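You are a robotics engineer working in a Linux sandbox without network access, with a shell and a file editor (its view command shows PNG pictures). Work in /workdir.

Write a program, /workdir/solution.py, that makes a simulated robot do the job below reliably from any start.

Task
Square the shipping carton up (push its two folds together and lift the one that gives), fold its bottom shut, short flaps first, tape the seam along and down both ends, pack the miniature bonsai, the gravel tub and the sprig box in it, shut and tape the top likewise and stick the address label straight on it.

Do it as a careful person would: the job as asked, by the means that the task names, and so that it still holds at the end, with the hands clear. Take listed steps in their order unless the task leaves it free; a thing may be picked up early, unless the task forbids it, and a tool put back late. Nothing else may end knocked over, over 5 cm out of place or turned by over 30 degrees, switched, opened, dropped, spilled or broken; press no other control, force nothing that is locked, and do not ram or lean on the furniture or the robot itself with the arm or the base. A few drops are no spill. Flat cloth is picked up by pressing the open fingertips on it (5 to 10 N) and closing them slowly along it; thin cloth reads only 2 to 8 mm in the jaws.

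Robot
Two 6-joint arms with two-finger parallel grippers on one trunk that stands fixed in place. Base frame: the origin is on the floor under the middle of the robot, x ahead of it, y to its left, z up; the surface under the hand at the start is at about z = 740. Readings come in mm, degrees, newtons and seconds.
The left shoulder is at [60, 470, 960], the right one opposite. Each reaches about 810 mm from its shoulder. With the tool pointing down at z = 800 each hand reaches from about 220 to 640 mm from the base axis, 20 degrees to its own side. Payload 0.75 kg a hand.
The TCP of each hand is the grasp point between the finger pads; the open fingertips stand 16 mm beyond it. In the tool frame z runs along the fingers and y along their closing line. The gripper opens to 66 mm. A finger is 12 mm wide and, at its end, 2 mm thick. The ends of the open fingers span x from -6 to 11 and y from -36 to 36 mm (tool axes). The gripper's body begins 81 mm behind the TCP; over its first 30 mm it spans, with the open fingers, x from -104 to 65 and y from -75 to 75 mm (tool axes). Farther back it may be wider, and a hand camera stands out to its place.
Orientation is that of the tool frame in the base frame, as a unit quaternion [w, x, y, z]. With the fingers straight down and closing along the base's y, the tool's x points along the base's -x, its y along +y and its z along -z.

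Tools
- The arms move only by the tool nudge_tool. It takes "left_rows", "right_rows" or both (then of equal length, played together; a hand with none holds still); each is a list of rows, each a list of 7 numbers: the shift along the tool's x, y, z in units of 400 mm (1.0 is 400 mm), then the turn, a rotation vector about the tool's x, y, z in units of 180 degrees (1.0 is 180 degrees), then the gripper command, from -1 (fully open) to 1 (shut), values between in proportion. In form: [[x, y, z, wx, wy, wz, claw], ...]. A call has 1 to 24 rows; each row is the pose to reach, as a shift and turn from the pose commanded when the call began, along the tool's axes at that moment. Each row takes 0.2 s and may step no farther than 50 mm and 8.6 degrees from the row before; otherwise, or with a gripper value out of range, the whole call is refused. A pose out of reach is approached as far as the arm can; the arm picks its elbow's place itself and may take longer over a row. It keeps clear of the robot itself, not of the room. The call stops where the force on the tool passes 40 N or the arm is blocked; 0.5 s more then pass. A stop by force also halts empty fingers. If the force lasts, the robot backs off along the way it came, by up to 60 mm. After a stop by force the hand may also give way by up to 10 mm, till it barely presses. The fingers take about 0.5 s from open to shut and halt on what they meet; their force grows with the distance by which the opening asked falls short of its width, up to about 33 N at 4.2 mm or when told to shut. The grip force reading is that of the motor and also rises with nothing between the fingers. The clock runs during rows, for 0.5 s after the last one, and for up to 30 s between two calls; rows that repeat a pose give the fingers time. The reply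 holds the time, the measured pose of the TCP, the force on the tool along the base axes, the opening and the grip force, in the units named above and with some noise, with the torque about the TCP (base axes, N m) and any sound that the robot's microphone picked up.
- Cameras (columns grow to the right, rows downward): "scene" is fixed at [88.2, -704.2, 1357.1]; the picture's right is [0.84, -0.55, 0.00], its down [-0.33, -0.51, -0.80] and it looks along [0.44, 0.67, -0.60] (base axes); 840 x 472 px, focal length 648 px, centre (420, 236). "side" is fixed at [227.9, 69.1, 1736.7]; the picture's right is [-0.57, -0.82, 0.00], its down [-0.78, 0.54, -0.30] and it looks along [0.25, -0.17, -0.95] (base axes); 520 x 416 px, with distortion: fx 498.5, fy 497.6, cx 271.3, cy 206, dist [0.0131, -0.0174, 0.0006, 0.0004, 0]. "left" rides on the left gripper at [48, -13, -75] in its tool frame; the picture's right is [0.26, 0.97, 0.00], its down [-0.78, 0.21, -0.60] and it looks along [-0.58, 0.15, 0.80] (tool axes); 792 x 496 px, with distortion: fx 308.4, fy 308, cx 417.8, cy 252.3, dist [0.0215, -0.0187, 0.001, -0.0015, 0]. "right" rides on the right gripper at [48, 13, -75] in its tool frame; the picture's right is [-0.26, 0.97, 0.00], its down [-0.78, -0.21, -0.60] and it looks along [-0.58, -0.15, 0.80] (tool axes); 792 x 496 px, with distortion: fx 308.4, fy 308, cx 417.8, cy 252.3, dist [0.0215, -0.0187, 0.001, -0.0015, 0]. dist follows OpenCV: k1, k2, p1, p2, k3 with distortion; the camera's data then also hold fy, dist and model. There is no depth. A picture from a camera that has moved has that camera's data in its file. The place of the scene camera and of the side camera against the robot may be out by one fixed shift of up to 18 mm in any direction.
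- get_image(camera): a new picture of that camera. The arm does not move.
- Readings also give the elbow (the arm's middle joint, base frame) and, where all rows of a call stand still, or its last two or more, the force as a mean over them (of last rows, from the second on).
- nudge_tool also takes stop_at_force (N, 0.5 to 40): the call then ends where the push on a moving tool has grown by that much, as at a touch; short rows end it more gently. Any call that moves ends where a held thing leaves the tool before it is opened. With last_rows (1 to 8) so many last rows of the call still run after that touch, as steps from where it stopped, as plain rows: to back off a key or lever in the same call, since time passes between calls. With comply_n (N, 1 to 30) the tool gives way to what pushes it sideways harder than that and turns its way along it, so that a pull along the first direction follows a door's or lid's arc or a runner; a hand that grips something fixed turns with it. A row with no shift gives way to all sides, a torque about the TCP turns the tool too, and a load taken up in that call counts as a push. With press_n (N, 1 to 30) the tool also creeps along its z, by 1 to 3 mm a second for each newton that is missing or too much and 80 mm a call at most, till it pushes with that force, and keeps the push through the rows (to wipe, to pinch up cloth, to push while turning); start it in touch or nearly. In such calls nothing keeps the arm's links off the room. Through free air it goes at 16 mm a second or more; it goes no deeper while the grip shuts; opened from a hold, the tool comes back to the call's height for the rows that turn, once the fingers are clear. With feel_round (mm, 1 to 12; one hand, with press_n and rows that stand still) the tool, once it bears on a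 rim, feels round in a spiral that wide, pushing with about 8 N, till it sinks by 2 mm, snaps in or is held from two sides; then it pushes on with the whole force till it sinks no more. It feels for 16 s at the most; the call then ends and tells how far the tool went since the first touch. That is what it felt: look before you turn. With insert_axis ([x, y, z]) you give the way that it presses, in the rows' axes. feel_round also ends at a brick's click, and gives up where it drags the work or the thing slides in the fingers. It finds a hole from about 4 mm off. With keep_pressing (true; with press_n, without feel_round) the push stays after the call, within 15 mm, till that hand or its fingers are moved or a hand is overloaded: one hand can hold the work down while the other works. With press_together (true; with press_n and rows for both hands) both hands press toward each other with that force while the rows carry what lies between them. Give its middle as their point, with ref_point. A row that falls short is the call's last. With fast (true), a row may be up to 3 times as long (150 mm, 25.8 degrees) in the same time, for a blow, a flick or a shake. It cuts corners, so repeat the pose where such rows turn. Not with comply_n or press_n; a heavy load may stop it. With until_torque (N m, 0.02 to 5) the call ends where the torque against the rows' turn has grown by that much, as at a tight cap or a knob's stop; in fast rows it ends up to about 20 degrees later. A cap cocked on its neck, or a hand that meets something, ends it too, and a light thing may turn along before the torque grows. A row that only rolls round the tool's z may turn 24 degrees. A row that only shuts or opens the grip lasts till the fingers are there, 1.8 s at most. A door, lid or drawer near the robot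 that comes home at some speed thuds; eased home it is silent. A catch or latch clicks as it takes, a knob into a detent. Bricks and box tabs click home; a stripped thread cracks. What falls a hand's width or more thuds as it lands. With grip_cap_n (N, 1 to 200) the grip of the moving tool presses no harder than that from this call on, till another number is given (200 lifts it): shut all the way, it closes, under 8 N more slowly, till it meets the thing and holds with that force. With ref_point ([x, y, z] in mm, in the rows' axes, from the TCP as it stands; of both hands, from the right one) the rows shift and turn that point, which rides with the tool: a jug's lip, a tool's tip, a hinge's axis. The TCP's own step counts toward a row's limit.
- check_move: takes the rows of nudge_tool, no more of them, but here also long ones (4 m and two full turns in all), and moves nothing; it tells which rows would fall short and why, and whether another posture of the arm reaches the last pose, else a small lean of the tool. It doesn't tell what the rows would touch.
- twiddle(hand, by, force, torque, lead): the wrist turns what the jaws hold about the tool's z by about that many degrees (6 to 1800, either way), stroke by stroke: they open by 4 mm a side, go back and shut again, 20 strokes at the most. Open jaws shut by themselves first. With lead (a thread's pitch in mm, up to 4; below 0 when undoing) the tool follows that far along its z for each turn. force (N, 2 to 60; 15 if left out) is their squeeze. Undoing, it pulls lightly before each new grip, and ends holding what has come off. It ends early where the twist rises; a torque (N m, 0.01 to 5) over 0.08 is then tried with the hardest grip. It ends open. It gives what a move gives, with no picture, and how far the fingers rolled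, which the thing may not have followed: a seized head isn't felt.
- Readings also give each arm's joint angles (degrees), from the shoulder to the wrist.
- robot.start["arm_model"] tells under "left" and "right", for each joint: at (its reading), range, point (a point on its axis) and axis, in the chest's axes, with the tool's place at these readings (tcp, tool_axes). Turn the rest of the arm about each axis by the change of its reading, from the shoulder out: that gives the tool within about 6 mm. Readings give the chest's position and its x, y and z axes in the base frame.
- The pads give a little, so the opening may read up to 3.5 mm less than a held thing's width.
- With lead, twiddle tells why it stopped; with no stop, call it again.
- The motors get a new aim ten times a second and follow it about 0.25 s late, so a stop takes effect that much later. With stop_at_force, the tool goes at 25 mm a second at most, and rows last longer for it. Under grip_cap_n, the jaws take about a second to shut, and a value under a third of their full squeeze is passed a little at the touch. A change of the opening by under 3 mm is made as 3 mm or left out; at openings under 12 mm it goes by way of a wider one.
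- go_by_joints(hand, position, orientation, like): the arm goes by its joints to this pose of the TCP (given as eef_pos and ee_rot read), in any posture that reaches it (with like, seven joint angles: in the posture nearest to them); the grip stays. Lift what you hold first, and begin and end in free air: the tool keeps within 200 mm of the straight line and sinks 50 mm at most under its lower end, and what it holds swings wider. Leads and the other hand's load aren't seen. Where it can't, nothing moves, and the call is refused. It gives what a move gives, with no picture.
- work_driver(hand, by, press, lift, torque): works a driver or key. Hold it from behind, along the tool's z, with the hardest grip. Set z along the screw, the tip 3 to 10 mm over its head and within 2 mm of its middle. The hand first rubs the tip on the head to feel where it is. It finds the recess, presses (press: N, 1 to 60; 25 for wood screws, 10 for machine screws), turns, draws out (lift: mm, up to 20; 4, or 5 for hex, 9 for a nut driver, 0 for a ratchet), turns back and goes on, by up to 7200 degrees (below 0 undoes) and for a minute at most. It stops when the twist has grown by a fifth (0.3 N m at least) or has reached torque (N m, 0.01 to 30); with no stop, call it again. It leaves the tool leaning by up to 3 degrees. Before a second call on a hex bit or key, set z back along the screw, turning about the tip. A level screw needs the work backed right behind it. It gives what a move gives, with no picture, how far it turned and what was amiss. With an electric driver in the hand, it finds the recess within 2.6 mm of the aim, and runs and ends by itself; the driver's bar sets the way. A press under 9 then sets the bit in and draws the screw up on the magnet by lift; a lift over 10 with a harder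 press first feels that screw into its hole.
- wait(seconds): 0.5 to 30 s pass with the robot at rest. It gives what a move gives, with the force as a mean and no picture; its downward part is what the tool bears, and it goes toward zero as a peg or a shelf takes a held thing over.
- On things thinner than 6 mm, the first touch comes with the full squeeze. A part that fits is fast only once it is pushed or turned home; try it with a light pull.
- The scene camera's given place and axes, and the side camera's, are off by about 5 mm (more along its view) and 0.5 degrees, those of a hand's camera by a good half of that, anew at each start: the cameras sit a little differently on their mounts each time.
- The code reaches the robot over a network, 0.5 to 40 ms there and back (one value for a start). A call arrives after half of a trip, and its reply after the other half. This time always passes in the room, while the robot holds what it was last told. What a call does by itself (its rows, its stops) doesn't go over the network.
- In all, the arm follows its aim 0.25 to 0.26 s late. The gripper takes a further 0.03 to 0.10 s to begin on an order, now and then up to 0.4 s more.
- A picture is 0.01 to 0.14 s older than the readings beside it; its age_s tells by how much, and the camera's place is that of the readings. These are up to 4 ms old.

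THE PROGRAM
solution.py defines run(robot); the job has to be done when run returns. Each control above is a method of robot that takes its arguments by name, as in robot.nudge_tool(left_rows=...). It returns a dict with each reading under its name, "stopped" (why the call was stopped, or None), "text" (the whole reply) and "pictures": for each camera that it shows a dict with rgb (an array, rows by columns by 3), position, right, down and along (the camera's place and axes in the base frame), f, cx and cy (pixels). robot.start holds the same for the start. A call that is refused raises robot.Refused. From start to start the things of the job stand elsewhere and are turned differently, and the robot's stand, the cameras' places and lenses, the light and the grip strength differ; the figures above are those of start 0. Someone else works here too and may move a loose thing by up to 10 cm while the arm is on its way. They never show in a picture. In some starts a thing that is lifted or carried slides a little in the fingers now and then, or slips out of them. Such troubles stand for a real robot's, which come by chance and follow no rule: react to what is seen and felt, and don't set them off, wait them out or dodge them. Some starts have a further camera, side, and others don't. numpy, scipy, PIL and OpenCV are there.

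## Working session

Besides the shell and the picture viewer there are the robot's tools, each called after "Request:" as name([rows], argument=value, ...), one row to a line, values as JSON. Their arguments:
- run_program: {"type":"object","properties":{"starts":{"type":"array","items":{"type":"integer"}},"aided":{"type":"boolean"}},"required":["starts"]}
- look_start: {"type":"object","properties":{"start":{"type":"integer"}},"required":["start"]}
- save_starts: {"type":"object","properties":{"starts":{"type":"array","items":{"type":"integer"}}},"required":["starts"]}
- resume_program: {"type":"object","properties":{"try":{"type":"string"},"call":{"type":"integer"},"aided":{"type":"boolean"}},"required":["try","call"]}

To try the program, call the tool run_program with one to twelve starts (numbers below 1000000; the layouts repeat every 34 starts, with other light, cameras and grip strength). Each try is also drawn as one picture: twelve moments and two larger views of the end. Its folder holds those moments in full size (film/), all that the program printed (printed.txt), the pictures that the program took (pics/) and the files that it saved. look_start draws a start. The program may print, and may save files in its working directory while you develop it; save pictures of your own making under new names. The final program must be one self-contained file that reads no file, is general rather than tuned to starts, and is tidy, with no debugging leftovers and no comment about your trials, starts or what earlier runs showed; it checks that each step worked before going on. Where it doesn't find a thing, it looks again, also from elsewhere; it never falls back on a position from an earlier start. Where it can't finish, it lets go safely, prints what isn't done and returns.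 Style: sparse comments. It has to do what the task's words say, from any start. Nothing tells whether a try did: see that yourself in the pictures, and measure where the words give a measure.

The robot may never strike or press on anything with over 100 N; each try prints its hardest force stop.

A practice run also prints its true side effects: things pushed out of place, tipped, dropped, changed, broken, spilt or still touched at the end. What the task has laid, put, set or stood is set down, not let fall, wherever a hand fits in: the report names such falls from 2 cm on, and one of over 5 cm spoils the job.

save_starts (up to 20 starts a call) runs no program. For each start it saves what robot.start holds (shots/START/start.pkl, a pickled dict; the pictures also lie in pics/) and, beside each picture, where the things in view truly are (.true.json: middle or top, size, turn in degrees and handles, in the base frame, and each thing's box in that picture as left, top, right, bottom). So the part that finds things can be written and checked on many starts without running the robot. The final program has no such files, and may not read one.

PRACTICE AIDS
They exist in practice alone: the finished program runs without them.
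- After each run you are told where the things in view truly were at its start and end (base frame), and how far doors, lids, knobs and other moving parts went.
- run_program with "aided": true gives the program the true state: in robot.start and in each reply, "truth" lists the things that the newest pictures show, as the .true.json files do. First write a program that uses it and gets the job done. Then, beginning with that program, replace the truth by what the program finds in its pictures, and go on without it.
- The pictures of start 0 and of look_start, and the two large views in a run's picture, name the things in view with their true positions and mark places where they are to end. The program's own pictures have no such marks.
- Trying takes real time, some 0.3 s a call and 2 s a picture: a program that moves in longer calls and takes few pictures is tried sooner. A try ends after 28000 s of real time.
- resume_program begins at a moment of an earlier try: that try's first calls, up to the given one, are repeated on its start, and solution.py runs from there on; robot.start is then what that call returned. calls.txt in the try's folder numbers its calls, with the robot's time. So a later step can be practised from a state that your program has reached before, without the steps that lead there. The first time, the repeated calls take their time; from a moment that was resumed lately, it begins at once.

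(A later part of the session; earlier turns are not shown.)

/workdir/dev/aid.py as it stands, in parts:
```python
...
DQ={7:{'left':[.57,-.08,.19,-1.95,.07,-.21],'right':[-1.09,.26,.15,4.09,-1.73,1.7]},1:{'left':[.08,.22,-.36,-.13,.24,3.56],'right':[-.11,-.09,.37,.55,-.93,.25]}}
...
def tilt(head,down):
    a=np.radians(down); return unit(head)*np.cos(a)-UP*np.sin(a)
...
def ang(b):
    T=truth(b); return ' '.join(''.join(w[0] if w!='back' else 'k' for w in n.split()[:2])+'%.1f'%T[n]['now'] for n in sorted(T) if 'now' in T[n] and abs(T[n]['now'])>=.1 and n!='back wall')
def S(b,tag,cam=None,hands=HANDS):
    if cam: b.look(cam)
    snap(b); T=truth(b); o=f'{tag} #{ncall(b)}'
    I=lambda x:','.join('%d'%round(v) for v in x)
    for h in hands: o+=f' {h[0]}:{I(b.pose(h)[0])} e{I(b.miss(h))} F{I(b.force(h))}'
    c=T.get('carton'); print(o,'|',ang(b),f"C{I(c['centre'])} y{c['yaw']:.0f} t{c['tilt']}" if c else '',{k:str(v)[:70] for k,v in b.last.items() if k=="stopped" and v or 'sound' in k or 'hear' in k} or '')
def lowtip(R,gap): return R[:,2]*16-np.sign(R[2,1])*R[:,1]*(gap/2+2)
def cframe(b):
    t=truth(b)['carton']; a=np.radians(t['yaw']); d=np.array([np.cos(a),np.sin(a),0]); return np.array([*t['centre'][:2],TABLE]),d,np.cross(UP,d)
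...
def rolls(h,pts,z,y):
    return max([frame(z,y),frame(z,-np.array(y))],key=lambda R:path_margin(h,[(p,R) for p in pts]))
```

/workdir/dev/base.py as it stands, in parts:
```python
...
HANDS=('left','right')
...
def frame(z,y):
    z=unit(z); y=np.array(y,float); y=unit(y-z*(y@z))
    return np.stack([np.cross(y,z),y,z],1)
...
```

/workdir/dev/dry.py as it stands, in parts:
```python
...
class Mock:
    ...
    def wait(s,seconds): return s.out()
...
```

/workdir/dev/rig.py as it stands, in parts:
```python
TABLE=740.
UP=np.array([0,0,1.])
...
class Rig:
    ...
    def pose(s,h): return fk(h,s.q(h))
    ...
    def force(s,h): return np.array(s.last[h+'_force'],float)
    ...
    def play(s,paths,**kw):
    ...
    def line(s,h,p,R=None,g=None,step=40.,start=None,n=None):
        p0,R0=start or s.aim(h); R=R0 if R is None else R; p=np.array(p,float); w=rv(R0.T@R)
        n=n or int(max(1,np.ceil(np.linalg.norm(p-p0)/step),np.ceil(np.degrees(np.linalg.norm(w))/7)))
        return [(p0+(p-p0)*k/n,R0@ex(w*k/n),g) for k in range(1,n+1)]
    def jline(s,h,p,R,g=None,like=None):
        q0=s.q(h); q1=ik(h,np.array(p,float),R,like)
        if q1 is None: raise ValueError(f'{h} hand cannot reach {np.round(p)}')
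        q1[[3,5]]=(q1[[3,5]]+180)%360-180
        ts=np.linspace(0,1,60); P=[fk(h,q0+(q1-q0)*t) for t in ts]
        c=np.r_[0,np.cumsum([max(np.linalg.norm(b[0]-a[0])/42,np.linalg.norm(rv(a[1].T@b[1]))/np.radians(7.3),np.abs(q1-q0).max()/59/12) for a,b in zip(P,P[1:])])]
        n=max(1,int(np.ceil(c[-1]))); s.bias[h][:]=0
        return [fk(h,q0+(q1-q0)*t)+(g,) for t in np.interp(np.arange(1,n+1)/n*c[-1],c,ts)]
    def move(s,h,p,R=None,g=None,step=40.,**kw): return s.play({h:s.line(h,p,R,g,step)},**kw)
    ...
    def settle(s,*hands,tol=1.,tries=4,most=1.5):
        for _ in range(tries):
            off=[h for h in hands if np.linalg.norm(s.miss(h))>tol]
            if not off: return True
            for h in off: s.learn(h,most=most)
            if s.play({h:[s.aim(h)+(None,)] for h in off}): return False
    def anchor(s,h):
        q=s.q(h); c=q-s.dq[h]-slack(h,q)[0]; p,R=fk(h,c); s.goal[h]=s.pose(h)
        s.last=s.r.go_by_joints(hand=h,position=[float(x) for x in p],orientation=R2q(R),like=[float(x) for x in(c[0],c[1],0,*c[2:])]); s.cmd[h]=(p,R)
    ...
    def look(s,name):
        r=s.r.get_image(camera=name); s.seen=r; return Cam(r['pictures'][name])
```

View /workdir/tmp/m.png

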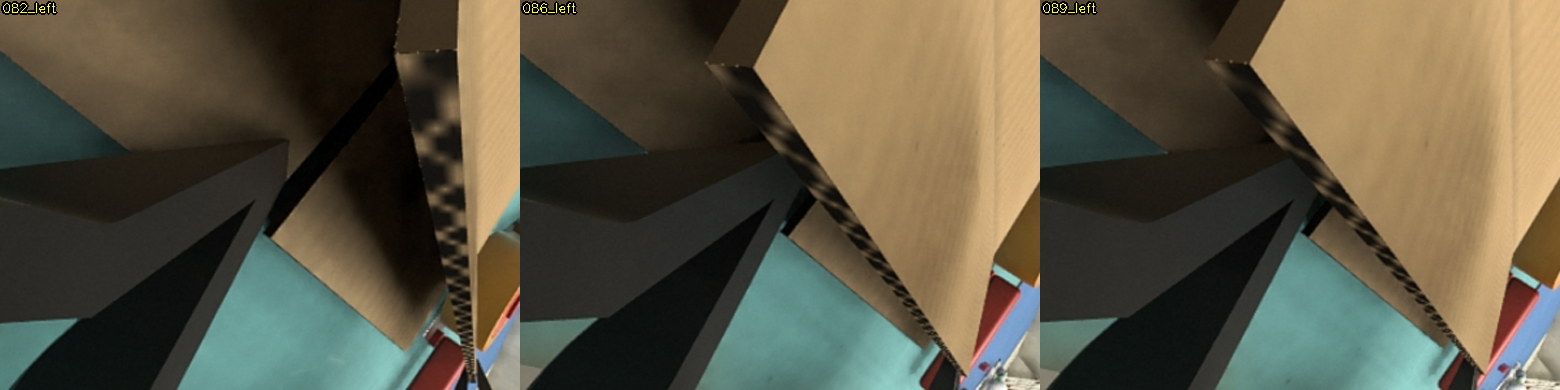

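```bash
cd /workdir; cat > dev/x_pen.py <<'E'
def main(b):
    b.dq={h:np.array(v) for h,v in DQ[7].items()}
    c=np.array([491,-59,TABLE]); a=np.radians(-83); d=np.array([np.cos(a),np.sin(a),0]); v=np.cross(UP,d)
    pl,RL=b.pose('left'); pr,RR=b.pose('right')
    b.play({'left':b.line('left',pl+UP*110+[-60,60,0]),'right':b.line('right',pr-v*25+UP*15)})
    b.anchor('left'); b.anchor('right'); b.move('left',[330,200,1000]); H=['right']
    zr=tilt(v-d*.2,34); RR=frame(zr,UP*np.sign(RR[2,1])); t=lowtip(RR,66)
    def Z(): p,R=b.pose('right'); return '%.1f'%((p+lowtip(R,66))[2]-TABLE)
    for name,p in(('table',c+d*80-v*146-t),('flap',c+d*80-v*120+UP*3.5-t)):
        b.move('right',p+UP*7,RR,66,step=6); b.settle('right')
        for F in(2,5,8,12,16):
            b.move('right',p-UP*1,step=3); b.push['right']=-UP*F; b.play({'right':[(p-UP,RR,None)]*3}); z=Z(); f=b.force('right').round()
            b.push['right']=np.zeros(3); b.move('right',p+UP*7,step=3); b.look('right') if name=='flap' else 0; print(name,F,z,f,'up',Z(),b.force('right').round(),ang(b))
    b.move('right',p+UP*7-v*40,step=6); S(b,'out','right',H)
E
./mk dev/x_pen.py 027 39
```

```text
no snapshot FileNotFoundError(2, 'No such file or directory')
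dry ok, calls 51
```

Request:
resume_program(try="027_start7", call=39, aided=true)

```text
start 7: the program ran to its end; ended at 96 s after 43 calls; force stops 0; side effects: post carton front bottom is still touched; picture: runs/033_start7/film.png
truly, at the start (base frame, mm): shipping carton middle [450.0, -55.0, 742.0], turned -90.0 degrees; miniature bonsai middle [456.0, 315.0, 783.0], turned -162.0 degrees; shipping carton inside top [400.0, -55.0, 818.0], turned -90.0 degrees; gravel tub middle [312.0, 283.0, 771.0], turned 174.0 degrees; sprig box middle [315.0, 152.0, 757.0], turned -12.0 degrees; address label middle [555.0, 220.0, 815.0], turned -90.0 degrees; shipping carton front bottom flap middle [356.0, -55.0, 742.0], turned to 0.0 degrees (shut 90.0, open 0.0); shipping carton left bottom flap middle [360.0, -20.0, 748.0], turned to 0.0 degrees (shut 90.0, open 0.0); shipping carton back bottom flap middle [356.0, -205.0, 751.0], turned to 0.0 degrees (shut 90.0, open 0.0); shipping carton left wall middle [450.0, -20.0, 748.0], turned to 2.0 degrees (shut 90.0, open 0.0); shipping carton back wall middle [450.0, -205.0, 751.0], turned to 178.0 degrees (shut 90.0, open 0.0); label feeder middle [581.0, 220.0, 777.0], turned -90.0 degrees; shipping carton left top flap middle [540.0, -20.0, 748.0], turned to 0.0 degrees (shut 90.0, open 0.0); shipping carton front top flap middle [544.0, -55.0, 742.0], turned to 0.0 degrees (shut 90.0, open 0.0); shipping carton back top flap middle [544.0, -205.0, 751.0], turned to 0.0 degrees (shut 90.0, open 0.0); red tape gun middle [464.0, -456.0, 769.0], turned 10.0 degrees
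truly, at the end (base frame, mm): shipping carton middle [438.0, -44.0, 749.0], turned -82.0 degrees; miniature bonsai middle [456.0, 315.0, 783.0], turned -162.0 degrees; shipping carton inside top [392.0, -52.0, 828.0], turned -82.0 degrees; gravel tub middle [312.0, 283.0, 771.0], turned 174.0 degrees; sprig box middle [315.0, 152.0, 757.0], turned -12.0 degrees; address label middle [555.0, 220.0, 815.0], turned -90.0 degrees; shipping carton back bottom flap middle [367.0, -205.0, 767.0], turned to -13.5 degrees (shut 90.0, open 0.0); shipping carton right bottom flap middle [374.0, -239.0, 751.0], turned to 0.0 degrees (shut 90.0, open 0.0); shipping carton front bottom flap middle [345.0, -57.0, 753.0], turned to 0.7 degrees (shut 90.0, open 0.0); shipping carton back wall middle [458.0, -193.0, 754.0], turned to 178.0 degrees (shut 90.0, open 0.0); shipping carton left bottom flap middle [345.0, -21.0, 760.0], turned to -0.3 degrees (shut 90.0, open 0.0); shipping carton left wall middle [434.0, -9.0, 756.0], turned to 2.0 degrees (shut 90.0, open 0.0); shipping carton back top flap middle [551.0, -180.0, 751.0], turned to 0.0 degrees (shut 90.0, open 0.0); shipping carton front top flap middle [531.0, -31.0, 746.0], turned to 0.4 degrees (shut 90.0, open 0.0); shipping carton left top flap middle [523.0, 3.0, 753.0], turned to 0.0 degrees (shut 90.0, open 0.0); red tape gun middle [464.0, -456.0, 769.0], turned 10.0 degrees
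truly, parts that move: shipping carton front bottom flap turns from 90 (shut) to 0 (open) degrees: 0 at the start, -0.1 to 0.7 on the way, 0.7 at the end; shipping carton left bottom flap turns from 90 (shut) to 0 (open) degrees: 0 at the start, -0.3 to 0 on the way, -0.3 at the end; shipping carton back bottom flap turns from 90 (shut) to 0 (open) degrees: 0 at the start, -13.5 to 0 on the way, -13.5 at the end; shipping carton left wall turns from 90 (shut) to 0 (open) degrees: 2 at the start, 2 to 2 on the way, 2 at the end; shipping carton back wall turns from 90 (shut) to 0 (open) degrees: 178 at the start, 178 to 178 on the way, 178 at the end; shipping carton left top flap turns from 90 (shut) to 0 (open) degrees: 0 at the start, 0 to 0 on the way, 0 at the end; shipping carton front top flap turns from 90 (shut) to 0 (open) degrees: 0 at the start, 0 to 0.4 on the way, 0.4 at the end; shipping carton back top flap turns from 90 (shut) to 0 (open) degrees: 0 at the start, 0 to 0 on the way, 0 at the end
```

```bash
cd /workdir; ./last
```

```text
/workdir/runs/033_start7
table 2 -3.4 [ 0. -0.  1.] up 5.8 [ 2.  2. -4.] kb-13.5 lw2.0
table 5 -3.7 [3. 2. 4.] up 5.6 [ 0.  1. -3.] kb-13.5 lw2.0
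table 8 -3.9 [3. 4. 7.] up 6.1 [ 0.  2. -3.] kb-13.5 lw2.0
table 12 -4.1 [-3. -2. 19.] up 6.5 [ 1.  2. -3.] kb-13.5 lw2.0
table 16 -4.4 [ 3.  3. 18.] up 6.2 [ 1.  2. -3.] kb-13.5 lw2.0
flap 2 -0.3 [ 0. -0.  0.] up 9.3 [ 1.  2. -4.] kb-13.5 ft0.1 lw2.0
flap 5 -0.7 [-0.  0.  6.] up 9.9 [ 0.  2. -4.] kb-13.5 ft0.1 lw2.0
flap 8 -1.1 [-0.  1. 10.] up 9.0 [ 1.  2. -3.] kb-13.5 ft0.1 lw2.0
flap 12 -2.1 [-0. -1. 17.] up 8.5 [ 1.  3. -4.] kb-13.5 fb0.4 ft0.1 lw2.0
flap 16 -2.1 [ 5.  3. 18.] up 9.2 [ 2.  1. -5.] kb-13.5 fb0.7 ft0.4 lb-0.3 lw2.0
out #82 r:347,-157,787 e-1,-1,-1 F2,2,-4 | kb-13.5 fb0.7 ft0.4 lb-0.3 lw2.0  
```

```bash
cd /workdir
cat >> dev/aid.py <<'E'
def tipz(b,h,gap=66): p,R=b.pose(h); return (p+lowtip(R,gap))[2]
def begin(b,s=7):
    b.dq={h:np.array(v) for h,v in DQ[s].items()}
    for h in HANDS: b.anchor(h)
E
cat > dev/x_sq.py <<'E'
def main(b):
    begin(b); c,d,v=cframe(b)
    zl=tilt(v+d*.85,33); pl=c+d*15-v*146; RL=rolls('left',[pl+UP*40,pl+UP*140],zl,UP); tl=lowtip(RL,66)
    zr=tilt(-d+v*.5,33); pr=c+d*274-v*112; RR=rolls('right',[pr+UP*40,pr+UP*140],zr,UP); tr=lowtip(RR,66)
    b.play({'left':b.jline('left',pl-tl+UP*90,RL,66),'right':b.jline('right',pr-tr+UP*90,RR,66)})
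    b.play({'left':b.line('left',pl-tl+UP*10),'right':b.line('right',pr-tr+UP*10)}); b.settle(*HANDS)
    b.play({'left':b.line('left',pl-tl-UP*8,step=5),'right':b.line('right',pr-tr-UP*8,step=5)}); S(b,'table')
    z={h:tipz(b,h)-TABLE for h in HANDS}; print(z); pl=pl+UP*z['left']-tl; pr=pr+UP*z['right']-tr
    b.play({'left':b.line('left',pl+UP*7,step=5),'right':b.line('right',pr+UP*1,step=5)}); b.settle('left',tol=.7)
    b.move('left',pl+UP*7+v*16,step=4); S(b,'in','left'); print(tipz(b,'left')-TABLE-z['left'])
    b.move('left',pl+UP*0+v*18,step=3); S(b,'pin','left'); print(tipz(b,'left')-TABLE-z['left'])
    b.move('right',pr-d*22,step=4); S(b,'under','right')
    for t in (3,6,10,14,17):
        a=np.radians(t); b.move('right',pr-d*(22+t*.25+142*(1-np.cos(a)))+UP*142*np.sin(a),step=4); S(b,f't{t}','left')
    b.move('left',pl+UP*7+v*16,step=3); b.move('left',pl+UP*7-v*15,step=5); S(b,'lout','left')
    b.move('right',pr+UP*8+d*5,step=5); S(b,'rout','left'); b.wait(10); S(b,'wait','scene')
E
./mk dev/x_sq.py
```

```text
dry ok, calls 37
```

```bash
cd /workdir && ls && ls dev runs | head -100
```

```text
__pycache__
dev
last
mk
mo
pics
runs
shots
solution.py
start0
tmp
dev:
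aid.py
base.py
dry.py
kin.py
rig.py
rig_old.py
x_cal.py
x_fr.py
x_gun.py
x_gun2.py
x_hull.py
x_pen.py
x_sq.py

runs:
003_start0
004_start1
004_start7
005_start7
006_start7
007_start7
008_start7
009_start7
010_start7
011_start7
012_start7
013_start7
014_start7
015_start7
016_start7
017_start7
018_start7
019_start7
020_start7
021_start7
022_start7
023_start7
024_start7
025_start7
026_start7
027_start7
028_start7
029_start7
030_start7
031_start7
032_start7
033_start7
```

```bash
cd /workdir && cat dev/base.py dev/rig.py
```

```text
import numpy as np, cv2, pickle
from scipy.spatial.transform import Rotation as Rot
SIDE={'left':-1,'right':1}
HANDS=('left','right')
TOOL=np.array([[0,0,1.],[0,1,0],[-1,0,0]])
QLO=np.array([-175,-104,2,-175,-105,-175.]); QHI=np.array([175,70,178,175,126,175.])
def rx(a): c,s=np.cos(a),np.sin(a); return np.array([[1,0,0],[0,c,-s],[0,s,c]])
def ry(a): c,s=np.cos(a),np.sin(a); return np.array([[c,0,s],[0,1,0],[-s,0,c]])
def rz(a): c,s=np.cos(a),np.sin(a); return np.array([[c,-s,0],[s,c,0],[0,0,1]])
def q2R(q): return Rot.from_quat([q[1],q[2],q[3],q[0]]).as_matrix()
def R2q(R): q=Rot.from_matrix(R).as_quat(); return [float(q[3]),float(q[0]),float(q[1]),float(q[2])]
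def rv(R): return Rot.from_matrix(R).as_rotvec()
def ex(w): return Rot.from_rotvec(w).as_matrix()
def unit(v): v=np.array(v,float); return v/np.linalg.norm(v)
def frame(z,y):
    z=unit(z); y=np.array(y,float); y=unit(y-z*(y@z))
    return np.stack([np.cross(y,z),y,z],1)
def chain(h,q):
    s=SIDE[h]; q=np.radians(q)
    S=np.array([60,-470.*s,960]); R1=rz(s*q[0]); R2=R1@ry(q[1]); E=S+R2@[60,0,300]
    R3=R2@ry(q[2]-np.pi/2); W=E+R3@[300,0,0]; R4=R3@rx(s*q[3]); R5=R4@ry(q[4]); R6=R5@rx(s*q[5])
    T=W+R6@[199.6,0,0]
    return T,R6@TOOL,np.array([S,S,E,W,W,W]),np.array([s*R1[:,2],R2[:,1],R3[:,1],s*R4[:,0],R5[:,1],s*R6[:,0]])
def fk(h,q): return chain(h,q)[:2]
def ik(h,p,R,near=None):
    s=SIDE[h]; R6=R@TOOL.T; W=p-R6[:,0]*199.6-[60,-470.*s,960]
    a=np.arctan2(W[1],W[0]); r=np.hypot(W[0],W[1]); d=np.hypot(r,W[2]); U=np.hypot(60,300)
    if d>U+300-1 or d<60: return None
    up=np.arctan2(r,W[2])-np.arccos((U*U+d*d-9e4)/(2*U*d)); q2=up-np.arctan2(60,300)
    pitch=np.arctan2(-(W[2]-U*np.cos(up)),r-U*np.sin(up))
    M=(rz(a)@ry(pitch)).T@R6; best=None
    for sg in(1,-1):
        q5=sg*np.arccos(np.clip(M[0,0],-1,1)); q4=np.arctan2(sg*M[1,0],-sg*M[2,0]); q6=np.arctan2(sg*M[0,1],sg*M[0,2])
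        q=np.degrees([s*a,q2,pitch-q2+np.pi/2,s*q4,q5,s*q6])
        if near is None: return q
        q[[3,5]]+=360*np.round((np.asarray(near)[[3,5]]-q[[3,5]])/360)
        if best is None or np.abs(q-near).sum()<np.abs(best-near).sum(): best=q
    return best
def margin(q): return -99 if q is None else min((q-QLO).min(),(QHI-q).min())
def q6(r,h): q=r[h+'_joint angles']; return np.array(q[:2]+q[3:],float)
def jac(h,q):
    T,R,P,A=chain(h,q); return np.vstack([np.cross(A,T-P).T/1000,A.T])
class Log:
    def __init__(s,robot): s.r=robot; s.start=robot.start; s.Refused=robot.Refused; s.log=[('start',{},robot.start)]
    def __getattr__(s,n):
        def f(**kw):
            r=getattr(s.r,n)(**kw); s.log.append((n,kw,r)); return r
        return f
    def note(s,**kw): s.log.append(('note',kw,{}))
    def save(s):
        out=[]
        for n,kw,r in s.log:
            r=dict(r); r['pictures']={c:dict(p,rgb=cv2.imencode('.jpg',p['rgb'],[1,96])[1]) for c,p in r.get('pictures',{}).items()}; out.append((n,kw,r))
        pickle.dump(out,open('log.pkl','wb'))
def load(d):
    L=pickle.load(open(d+'/log.pkl','rb'))
    for n,kw,r in L:
        for p in r['pictures'].values(): p['rgb']=cv2.imdecode(p['rgb'],1)
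    return L
class Cam:
    def __init__(s,pic):
        s.rgb=pic['rgb']; s.p=np.array(pic['position'],float)
        U,_,V=np.linalg.svd(np.array([pic['right'],pic['down'],pic['along']],float).T); s.R=U@V
        s.f=np.array([pic['f'],pic.get('fy',pic['f'])]); s.c=np.array([pic['cx'],pic['cy']])-0.5
        s.k=np.array(pic.get('dist',[0]*5),float); s.h,s.w=s.rgb.shape[:2]
    def warp(s,x,y):
        r2=np.minimum(x*x+y*y,3.2); k=s.k; a=1+r2*(k[0]+r2*(k[1]+r2*k[4]))
        return x*a+2*k[2]*x*y+k[3]*(r2+2*x*x),y*a+k[2]*(r2+2*y*y)+2*k[3]*x*y
    def px(s,P):
        X=(np.asarray(P,float)-s.p)@s.R; z=np.maximum(X[...,2],1.)
        x,y=s.warp(np.clip(X[...,0]/z,-4,4),np.clip(X[...,1]/z,-4,4))
        return np.stack([x,y],-1)*s.f+s.c
    def ray(s,uv):
        d=(np.asarray(uv,float)-s.c)/s.f; x,y=d[...,0].copy(),d[...,1].copy()
        for _ in range(12):
            a,b=s.warp(x,y); x+=d[...,0]-a; y+=d[...,1]-b
        return np.stack([x,y,np.ones_like(x)],-1)@s.R.T
    def at(s,uv,z):
        d=s.ray(uv); return s.p+d*((z-s.p[2])/d[...,2])[...,None]
def truecam(pic,rd,h,dq,mount=(0,0,0,0,0,0)):
    c=Cam(pic); q=q6(rd,h); a,A=fk(h,q); b,B=fk(h,q+dq); m=np.array(mount,float)
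    b=b+B@m[:3]; B=B@ex(np.radians(m[3:]))
    c.p=b+B@A.T@(c.p-a); c.R=B@A.T@c.R; return c
def rect(cam,o,u,v,ur,vr,s=2.):
    U,V=np.meshgrid(np.arange(ur[0],ur[1],1/s),np.arange(vr[1],vr[0],-1/s))
    uv=cam.px(np.array(o)+U[...,None]*u+V[...,None]*v).astype(np.float32)
    return cv2.remap(cam.rgb,uv[...,0],uv[...,1],cv2.INTER_CUBIC)
def grid(im,ur,vr,s,d=20):
    im=np.ascontiguousarray(im[...,::-1]); o=im.copy()
    for x in range(int(np.ceil(ur[0]/d))*d,int(ur[1]),d):
        cv2.line(o,(int((x-ur[0])*s),0),(int((x-ur[0])*s),9999),(255,255,255)); 
    for y in range(int(np.ceil(vr[0]/d))*d,int(vr[1]),d):
        cv2.line(o,(0,int((vr[1]-y)*s)),(9999,int((vr[1]-y)*s)),(255,255,255))
    im=cv2.addWeighted(im,.7,o,.3,0)
    for x in range(int(np.ceil(ur[0]/d))*d,int(ur[1]),d): cv2.putText(im,str(x),(int((x-ur[0])*s)+1,10),0,.35,(0,255,255))
    for y in range(int(np.ceil(vr[0]/d))*d,int(vr[1]),d): cv2.putText(im,str(y),(0,int((vr[1]-y)*s)-2),0,.35,(0,255,255))
    return im
TABLE=740.
UP=np.array([0,0,1.])
STIFF=np.array([72,160,136,100,60,20.])
def grip_value(mm): return float(np.clip(1-mm/33.,-1,1))
def gravity(h,q):
    T,R,P,A=chain(h,q); S,E,W=P[0],P[2],P[3]; t=np.zeros(6)
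    for m,c,n in((.8,S+.68*(E-S),2),(.75,E+.6*(W-E),3),(.95,W+.5*(T-W),6)):
        t[:n]+=(np.cross(c-P[:n],[0,0,-9.81*m/1000])*A[:n]).sum(1)
    return t
def slack(h,q):
    G=gravity(h,q)
    return G*[0,.135,.15,.3,.15,0],np.array([.21,.2+.05*abs(G[1]),.42,.1,.1,.22])
class Rig:
    def __init__(s,robot):
        s.r=robot; s.last=robot.start
        s.dq={h:np.zeros(6) for h in HANDS}
        s.cmd={h:s.read(h) for h in HANDS}
        s.bias={h:np.zeros(6) for h in HANDS}; s.way={h:np.zeros(6) for h in HANDS}
        s.push={h:np.zeros(3) for h in HANDS}; s.goal={}
        s.gap={h:(66. if s.last[h+'_opening']>60 else s.last[h+'_opening']) if s.last[h+'_grasp_force']<8 else 0. for h in HANDS}
    def read(s,h): return np.array(s.last[h+'_eef_pos'],float),q2R(s.last[h+'_ee_rot'])
    def q(s,h):
        q=q6(s.last,h); p,R=s.read(h); a,A=fk(h,q); J=jac(h,q); J[:3]*=5
        return q+s.dq[h]+np.degrees(np.linalg.solve(J.T@J+.01*np.eye(6),J.T@np.r_[(p-a)/200,rv(R@A.T)]))
    def pose(s,h): return fk(h,s.q(h))
    def aim(s,h): return s.goal.get(h) or s.pose(h)
    def force(s,h): return np.array(s.last[h+'_force'],float)
    def joints(s,h,path):
        q=s.q(h); out=[]
        for p,R,*_ in path:
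            q=ik(h,np.array(p,float),R,q)
            if q is None or margin(q-s.dq[h])<0 or abs(q[4])<8: raise ValueError(f'{h} hand cannot reach {np.round(p)} {q}')
            out.append(q)
        return out
    def play(s,paths,**kw):
        n=max(len(v) for v in paths.values()); nom={}
        for h,v in paths.items():
            v=v+[v[-1]]*(n-len(v)); at=s.q(h); nom[h]=[]; s.goal[h]=v[-1][:2]
            for q,(_,_,g) in zip(s.joints(h,v),v):
                sag,rub=slack(h,q); go=np.abs(q-at)>.06
                s.way[h]=np.where(go,np.sign(q-at),s.way[h]*.7); at=np.where(go,q,at)
                c=q-s.dq[h]-sag+rub*s.way[h]+s.bias[h]+np.degrees(jac(h,q)[:3].T@s.push[h]/STIFF)
                nom[h].append(fk(h,np.clip(c,QLO+.3,QHI-.3))+(g,))
        rows={h:[] for h in paths}; prev={h:s.cmd[h] for h in paths}
        for k in range(n):
            m=max(max(np.linalg.norm(nom[h][k][0]-prev[h][0])/49,np.linalg.norm(rv(prev[h][1].T@nom[h][k][1]))/np.radians(8.4)) for h in paths)
            m=max(1,int(np.ceil(m)))
            for h in paths:
                p,R,g=nom[h][k]; p0,R0=prev[h]; w=rv(R0.T@R)
                rows[h]+=[(p0+(p-p0)*j/m,R0@ex(w*j/m),g) for j in range(1,m+1)]; prev[h]=(p,R)
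        n=len(next(iter(rows.values()))); per=int(np.ceil(n/np.ceil(n/24)))
        for i in range(0,n,per):
            args={}
            for h in paths:
                p0,R0=s.cmd[h]; args[h+'_rows']=[]
                for p,R,g in rows[h][i:i+per]:
                    if g is not None: s.gap[h]=g
                    args[h+'_rows'].append([float(v) for v in(*(R0.T@(p-p0)/400),*(rv(R0.T@R)/np.pi),grip_value(s.gap[h]))])
                s.cmd[h]=(p,R)
            s.last=s.r.nudge_tool(**args,**kw)
            why=s.last['stopped'] or next((l for l in s.last['text'].split('\n') if 'out of reach' in l),None)
            if why:
                print('  !',why)
                for h in HANDS:
                    if h in paths or h in why: s.cmd[h]=s.read(h); s.goal.pop(h,0); s.bias[h][:]=0; s.push[h]=np.zeros(3)
                return why
    def line(s,h,p,R=None,g=None,step=40.,start=None,n=None):
        p0,R0=start or s.aim(h); R=R0 if R is None else R; p=np.array(p,float); w=rv(R0.T@R)
        n=n or int(max(1,np.ceil(np.linalg.norm(p-p0)/step),np.ceil(np.degrees(np.linalg.norm(w))/7)))
        return [(p0+(p-p0)*k/n,R0@ex(w*k/n),g) for k in range(1,n+1)]
    def jline(s,h,p,R,g=None,like=None):
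        q0=s.q(h); q1=ik(h,np.array(p,float),R,like)
        if q1 is None: raise ValueError(f'{h} hand cannot reach {np.round(p)}')
        q1[[3,5]]=(q1[[3,5]]+180)%360-180
        ts=np.linspace(0,1,60); P=[fk(h,q0+(q1-q0)*t) for t in ts]
        c=np.r_[0,np.cumsum([max(np.linalg.norm(b[0]-a[0])/42,np.linalg.norm(rv(a[1].T@b[1]))/np.radians(7.3),np.abs(q1-q0).max()/59/12) for a,b in zip(P,P[1:])])]
        n=max(1,int(np.ceil(c[-1]))); s.bias[h][:]=0
        return [fk(h,q0+(q1-q0)*t)+(g,) for t in np.interp(np.arange(1,n+1)/n*c[-1],c,ts)]
    def move(s,h,p,R=None,g=None,step=40.,**kw): return s.play({h:s.line(h,p,R,g,step)},**kw)
    def jmove(s,h,p,R,g=None,like=None): return s.play({h:s.jline(h,p,R,g,like)})
    def miss(s,h): return s.pose(h)[0]-s.aim(h)[0]
    def learn(s,h,gain=.85,most=1.5):
        e=ik(h,*s.aim(h),s.q(h))-s.q(h); s.bias[h]=np.clip(s.bias[h]+gain*e,-most,most)
    def settle(s,*hands,tol=1.,tries=4,most=1.5):
        for _ in range(tries):
            off=[h for h in hands if np.linalg.norm(s.miss(h))>tol]
            if not off: return True
            for h in off: s.learn(h,most=most)
            if s.play({h:[s.aim(h)+(None,)] for h in off}): return False
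    def anchor(s,h):
        q=s.q(h); c=q-s.dq[h]-slack(h,q)[0]; p,R=fk(h,c); s.goal[h]=s.pose(h)
        s.last=s.r.go_by_joints(hand=h,position=[float(x) for x in p],orientation=R2q(R),like=[float(x) for x in(c[0],c[1],0,*c[2:])]); s.cmd[h]=(p,R)
    def grip(s,h,g,n=3,**kw): return s.play({h:[s.aim(h)+(g,)]*n},**kw)
    def wait(s,t): s.last=s.r.wait(seconds=t)
    def look(s,name):
        r=s.r.get_image(camera=name); s.seen=r; return Cam(r['pictures'][name])
```

```bash
cd /workdir && cat dev/aid.py dev/x_sq.py mk last mo
```

```text
np.set_printoptions(suppress=True,linewidth=170,precision=1)
DQ={7:{'left':[.57,-.08,.19,-1.95,.07,-.21],'right':[-1.09,.26,.15,4.09,-1.73,1.7]},1:{'left':[.08,.22,-.36,-.13,.24,3.56],'right':[-.11,-.09,.37,.55,-.93,.25]}}
def truth(b):
    T={}
    for n,kw,r in b.r.log[::-1]:
        if 'truth' in r: return {t['name'].replace('shipping carton ','').replace('shipping ',''):t for t in r['truth']}
def show(b,tag,hands=HANDS,more=()):
    T=truth(b); o=f'{tag} #{len([l for l in b.r.log if l[0] not in("note","start")])}'
    for h in hands: o+=f' {h[0]}:{b.pose(h)[0].round()} e{(b.pose(h)[0]-b.aim(h)[0]).round()} F{b.force(h).round()} o{b.last[h+"_opening"]:.0f}'
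    ang=' '.join(''.join(w[0] if w!='back' else 'k' for w in n.split()[:2])+'%d'%T[n]['now'] for n in sorted(T) if 'now' in T[n] and (abs(T[n]['now'])>=1))
    c=T.get('carton'); o+=' | '+ang+(f" C{np.array(c['centre']).astype(int)} y{c['yaw']:.0f} t{c['tilt']}" if c else '')
    for m in more:
        if m in T: o+=f" {m}{np.array(T[m]['centre']).astype(int)} y{T[m].get('yaw')} t{T[m].get('tilt')}"
    x={k:str(v)[:70] for k,v in b.last.items() if k=="stopped" and v or 'sound' in k or 'hear' in k}
    print(o,x or '')
SNAP={}
def ncall(b): return OFFSET+len([l for l in b.r.log if l[0] not in("note","start")])
def snap(b): SNAP[ncall(b)]=pickle.dumps({k:v for k,v in b.__dict__.items() if k not in('r','last','seen')})
def run(robot):
    import sys,traceback,base64
    old=sys.stdout; sys.stdout=open('out.txt','w')
    robot=Log(robot); b=Rig(robot)
    if STATE: b.__dict__.update(pickle.loads(base64.b64decode(STATE)))
    try: main(b)
    except Exception: print(traceback.format_exc(limit=-3))
    finally: robot.save(); snap(b); pickle.dump((OFFSET,SNAP),open('state.pkl','wb')); sys.stdout.close(); sys.stdout=old
def tilt(head,down):
    a=np.radians(down); return unit(head)*np.cos(a)-UP*np.sin(a)
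def best(h,p,z,y):
    c=[frame(z,y),frame(z,-np.array(y))]
    return max(c,key=lambda R:-999 if ik(h,p,R) is None else -abs(ik(h,p,R)[5]))
def camlook(h,eye,target,roll=0.,axis=(-.3,0,.95)):
    ax=unit([axis[0],axis[1]-.1*SIDE[h],axis[2]]); d=unit(np.array(target,float)-eye); bestv=None
    A=frame(ax,[0,1,0])
    for a in range(0,360,15):
        R=frame(d,np.cross(d,[.3,.2,1]))@rz(np.radians(a))@A.T; p=eye-R@[48,13*SIDE[h],-75]; q=ik(h,p,R)
        if q is None or q[4]<15 or abs(q[3])>150: continue
        sc=-abs(q[5]-roll)-max(0,40-q[2])*5
        if bestv is None or sc>bestv[0]: bestv=(sc,p,R)
    return bestv[1:]
def ang(b):
    T=truth(b); return ' '.join(''.join(w[0] if w!='back' else 'k' for w in n.split()[:2])+'%.1f'%T[n]['now'] for n in sorted(T) if 'now' in T[n] and abs(T[n]['now'])>=.1 and n!='back wall')
def S(b,tag,cam=None,hands=HANDS):
    if cam: b.look(cam)
    snap(b); T=truth(b); o=f'{tag} #{ncall(b)}'
    I=lambda x:','.join('%d'%round(v) for v in x)
    for h in hands: o+=f' {h[0]}:{I(b.pose(h)[0])} e{I(b.miss(h))} F{I(b.force(h))}'
    c=T.get('carton'); print(o,'|',ang(b),f"C{I(c['centre'])} y{c['yaw']:.0f} t{c['tilt']}" if c else '',{k:str(v)[:70] for k,v in b.last.items() if k=="stopped" and v or 'sound' in k or 'hear' in k} or '')
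def lowtip(R,gap): return R[:,2]*16-np.sign(R[2,1])*R[:,1]*(gap/2+2)
def cframe(b):
    t=truth(b)['carton']; a=np.radians(t['yaw']); d=np.array([np.cos(a),np.sin(a),0]); return np.array([*t['centre'][:2],TABLE]),d,np.cross(UP,d)
def path_margin(h,path,dq=0):
    q=ik(h,*path[0][:2]); m=99
    for p,R,*_ in path:
        q=ik(h,np.array(p,float),R,q) if q is not None else None
        if q is None: return -99
        m=min(m,margin(q-dq),abs(q[4])-12,(p-R[:,2]*199.6)[0]-165)
    return m
def rolls(h,pts,z,y):
    return max([frame(z,y),frame(z,-np.array(y))],key=lambda R:path_margin(h,[(p,R) for p in pts]))
def tipz(b,h,gap=66): p,R=b.pose(h); return (p+lowtip(R,gap))[2]
def begin(b,s=7):
    b.dq={h:np.array(v) for h,v in DQ[s].items()}
    for h in HANDS: b.anchor(h)
def main(b):
    begin(b); c,d,v=cframe(b)
    zl=tilt(v+d*.85,33); pl=c+d*15-v*146; RL=rolls('left',[pl+UP*40,pl+UP*140],zl,UP); tl=lowtip(RL,66)
    zr=tilt(-d+v*.5,33); pr=c+d*274-v*112; RR=rolls('right',[pr+UP*40,pr+UP*140],zr,UP); tr=lowtip(RR,66)
    b.play({'left':b.jline('left',pl-tl+UP*90,RL,66),'right':b.jline('right',pr-tr+UP*90,RR,66)})
    b.play({'left':b.line('left',pl-tl+UP*10),'right':b.line('right',pr-tr+UP*10)}); b.settle(*HANDS)
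    b.play({'left':b.line('left',pl-tl-UP*8,step=5),'right':b.line('right',pr-tr-UP*8,step=5)}); S(b,'table')
    z={h:tipz(b,h)-TABLE for h in HANDS}; print(z); pl=pl+UP*z['left']-tl; pr=pr+UP*z['right']-tr
    b.play({'left':b.line('left',pl+UP*7,step=5),'right':b.line('right',pr+UP*1,step=5)}); b.settle('left',tol=.7)
    b.move('left',pl+UP*7+v*16,step=4); S(b,'in','left'); print(tipz(b,'left')-TABLE-z['left'])
    b.move('left',pl+UP*0+v*18,step=3); S(b,'pin','left'); print(tipz(b,'left')-TABLE-z['left'])
    b.move('right',pr-d*22,step=4); S(b,'under','right')
    for t in (3,6,10,14,17):
        a=np.radians(t); b.move('right',pr-d*(22+t*.25+142*(1-np.cos(a)))+UP*142*np.sin(a),step=4); S(b,f't{t}','left')
    b.move('left',pl+UP*7+v*16,step=3); b.move('left',pl+UP*7-v*15,step=5); S(b,'lout','left')
    b.move('right',pr+UP*8+d*5,step=5); S(b,'rout','left'); b.wait(10); S(b,'wait','scene')
#!/usr/bin/env python3
import sys,glob,pickle,base64,subprocess,os
os.chdir('/workdir'); f,*a=sys.argv[1:]; st=''; off=base=0
if len(a)>1:
    d=glob.glob(f'runs/{a[0]}*')[0]; off=int(a[1]); L=pickle.load(open(d+'/log.pkl','rb'))
    base=len([l for l in open(d+'/calls.txt') if l.strip()])-len([l for l in L if l[0] not in('note','start')])
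    try: st=base64.b64encode(pickle.load(open(d+'/state.pkl','rb'))[1][off]).decode()
    except Exception as e: print('no snapshot',repr(e)[:50])
open('solution.py','w').write(f'STATE={st!r}; OFFSET={off}; BASE={base}\n'+''.join(open(x).read() for x in['dev/base.py','dev/rig.py','dev/aid.py']+f.split('+')))
o=subprocess.run(['python3','dev/dry.py']+a,capture_output=True,text=True); t=o.stderr.split('\n')
print('\n'.join([l for l in t if 'near trunk' in l][:2]+[l for l in t if l and 'near trunk' not in l][-6:]+[o.stdout.strip()]))
#!/bin/bash
d=$(ls -d /workdir/runs/* | tail -${1:-1} | head -1); echo $d; grep -v '^ *$' $d/out.txt | cut -c1-${2:-220}
#!/usr/bin/env python3
# mo PATTERN[,PATTERN] [cols] [tilewidth] [crop x0,y0,x1,y1 | -] [slice a:b:c] [run offset or name]
import sys,glob,cv2,numpy as np,os
a=sys.argv[1:]+[None]*6; cv2.imwrite("/workdir/tmp/m.png",np.zeros((8,8,3),np.uint8))
runs=sorted(glob.glob('/workdir/runs/*'))
d=runs[-1] if not a[5] else (runs[-int(a[5])] if a[5].isdigit() else '/workdir/runs/'+a[5])
fs=sorted(set(f for p in a[0].split(',') for f in (glob.glob(f'{d}/film/*.png') if p=='film' else glob.glob(f'{d}/{p[1:]}*.*g') if p[0]=='@' else glob.glob(f'{d}/pics/*{p}*.png'))))
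if a[4] and a[4]!='-': fs=fs[slice(*[int(x) if x else None for x in a[4].split(':')])]
cols=int(a[1] or 4); W=int(a[2] or 400); o=[]
for f in fs:
    im=cv2.imread(f)
    if a[3] and a[3]!='-': x0,y0,x1,y1=map(int,a[3].split(',')); im=im[y0:y1,x0:x1]
    im=cv2.resize(im,(W,int(W*im.shape[0]/im.shape[1])),interpolation=cv2.INTER_AREA if W<im.shape[1] else cv2.INTER_CUBIC)
    cv2.putText(im,os.path.basename(f)[:-4],(2,12),0,.42,(0,0,0),3); cv2.putText(im,os.path.basename(f)[:-4],(2,12),0,.42,(0,255,255),1); o.append(im)
H=max(i.shape[0] for i in o); o=[np.pad(i,((0,H-i.shape[0]),(0,0),(0,0))) for i in o]
while len(o)%cols and len(o)>cols: o.append(o[0]*0)
im=np.vstack([np.hstack(o[i:i+cols]) for i in range(0,len(o),cols)]); cv2.imwrite('/workdir/tmp/m.png',im); print(d,len(fs),im.shape)
```

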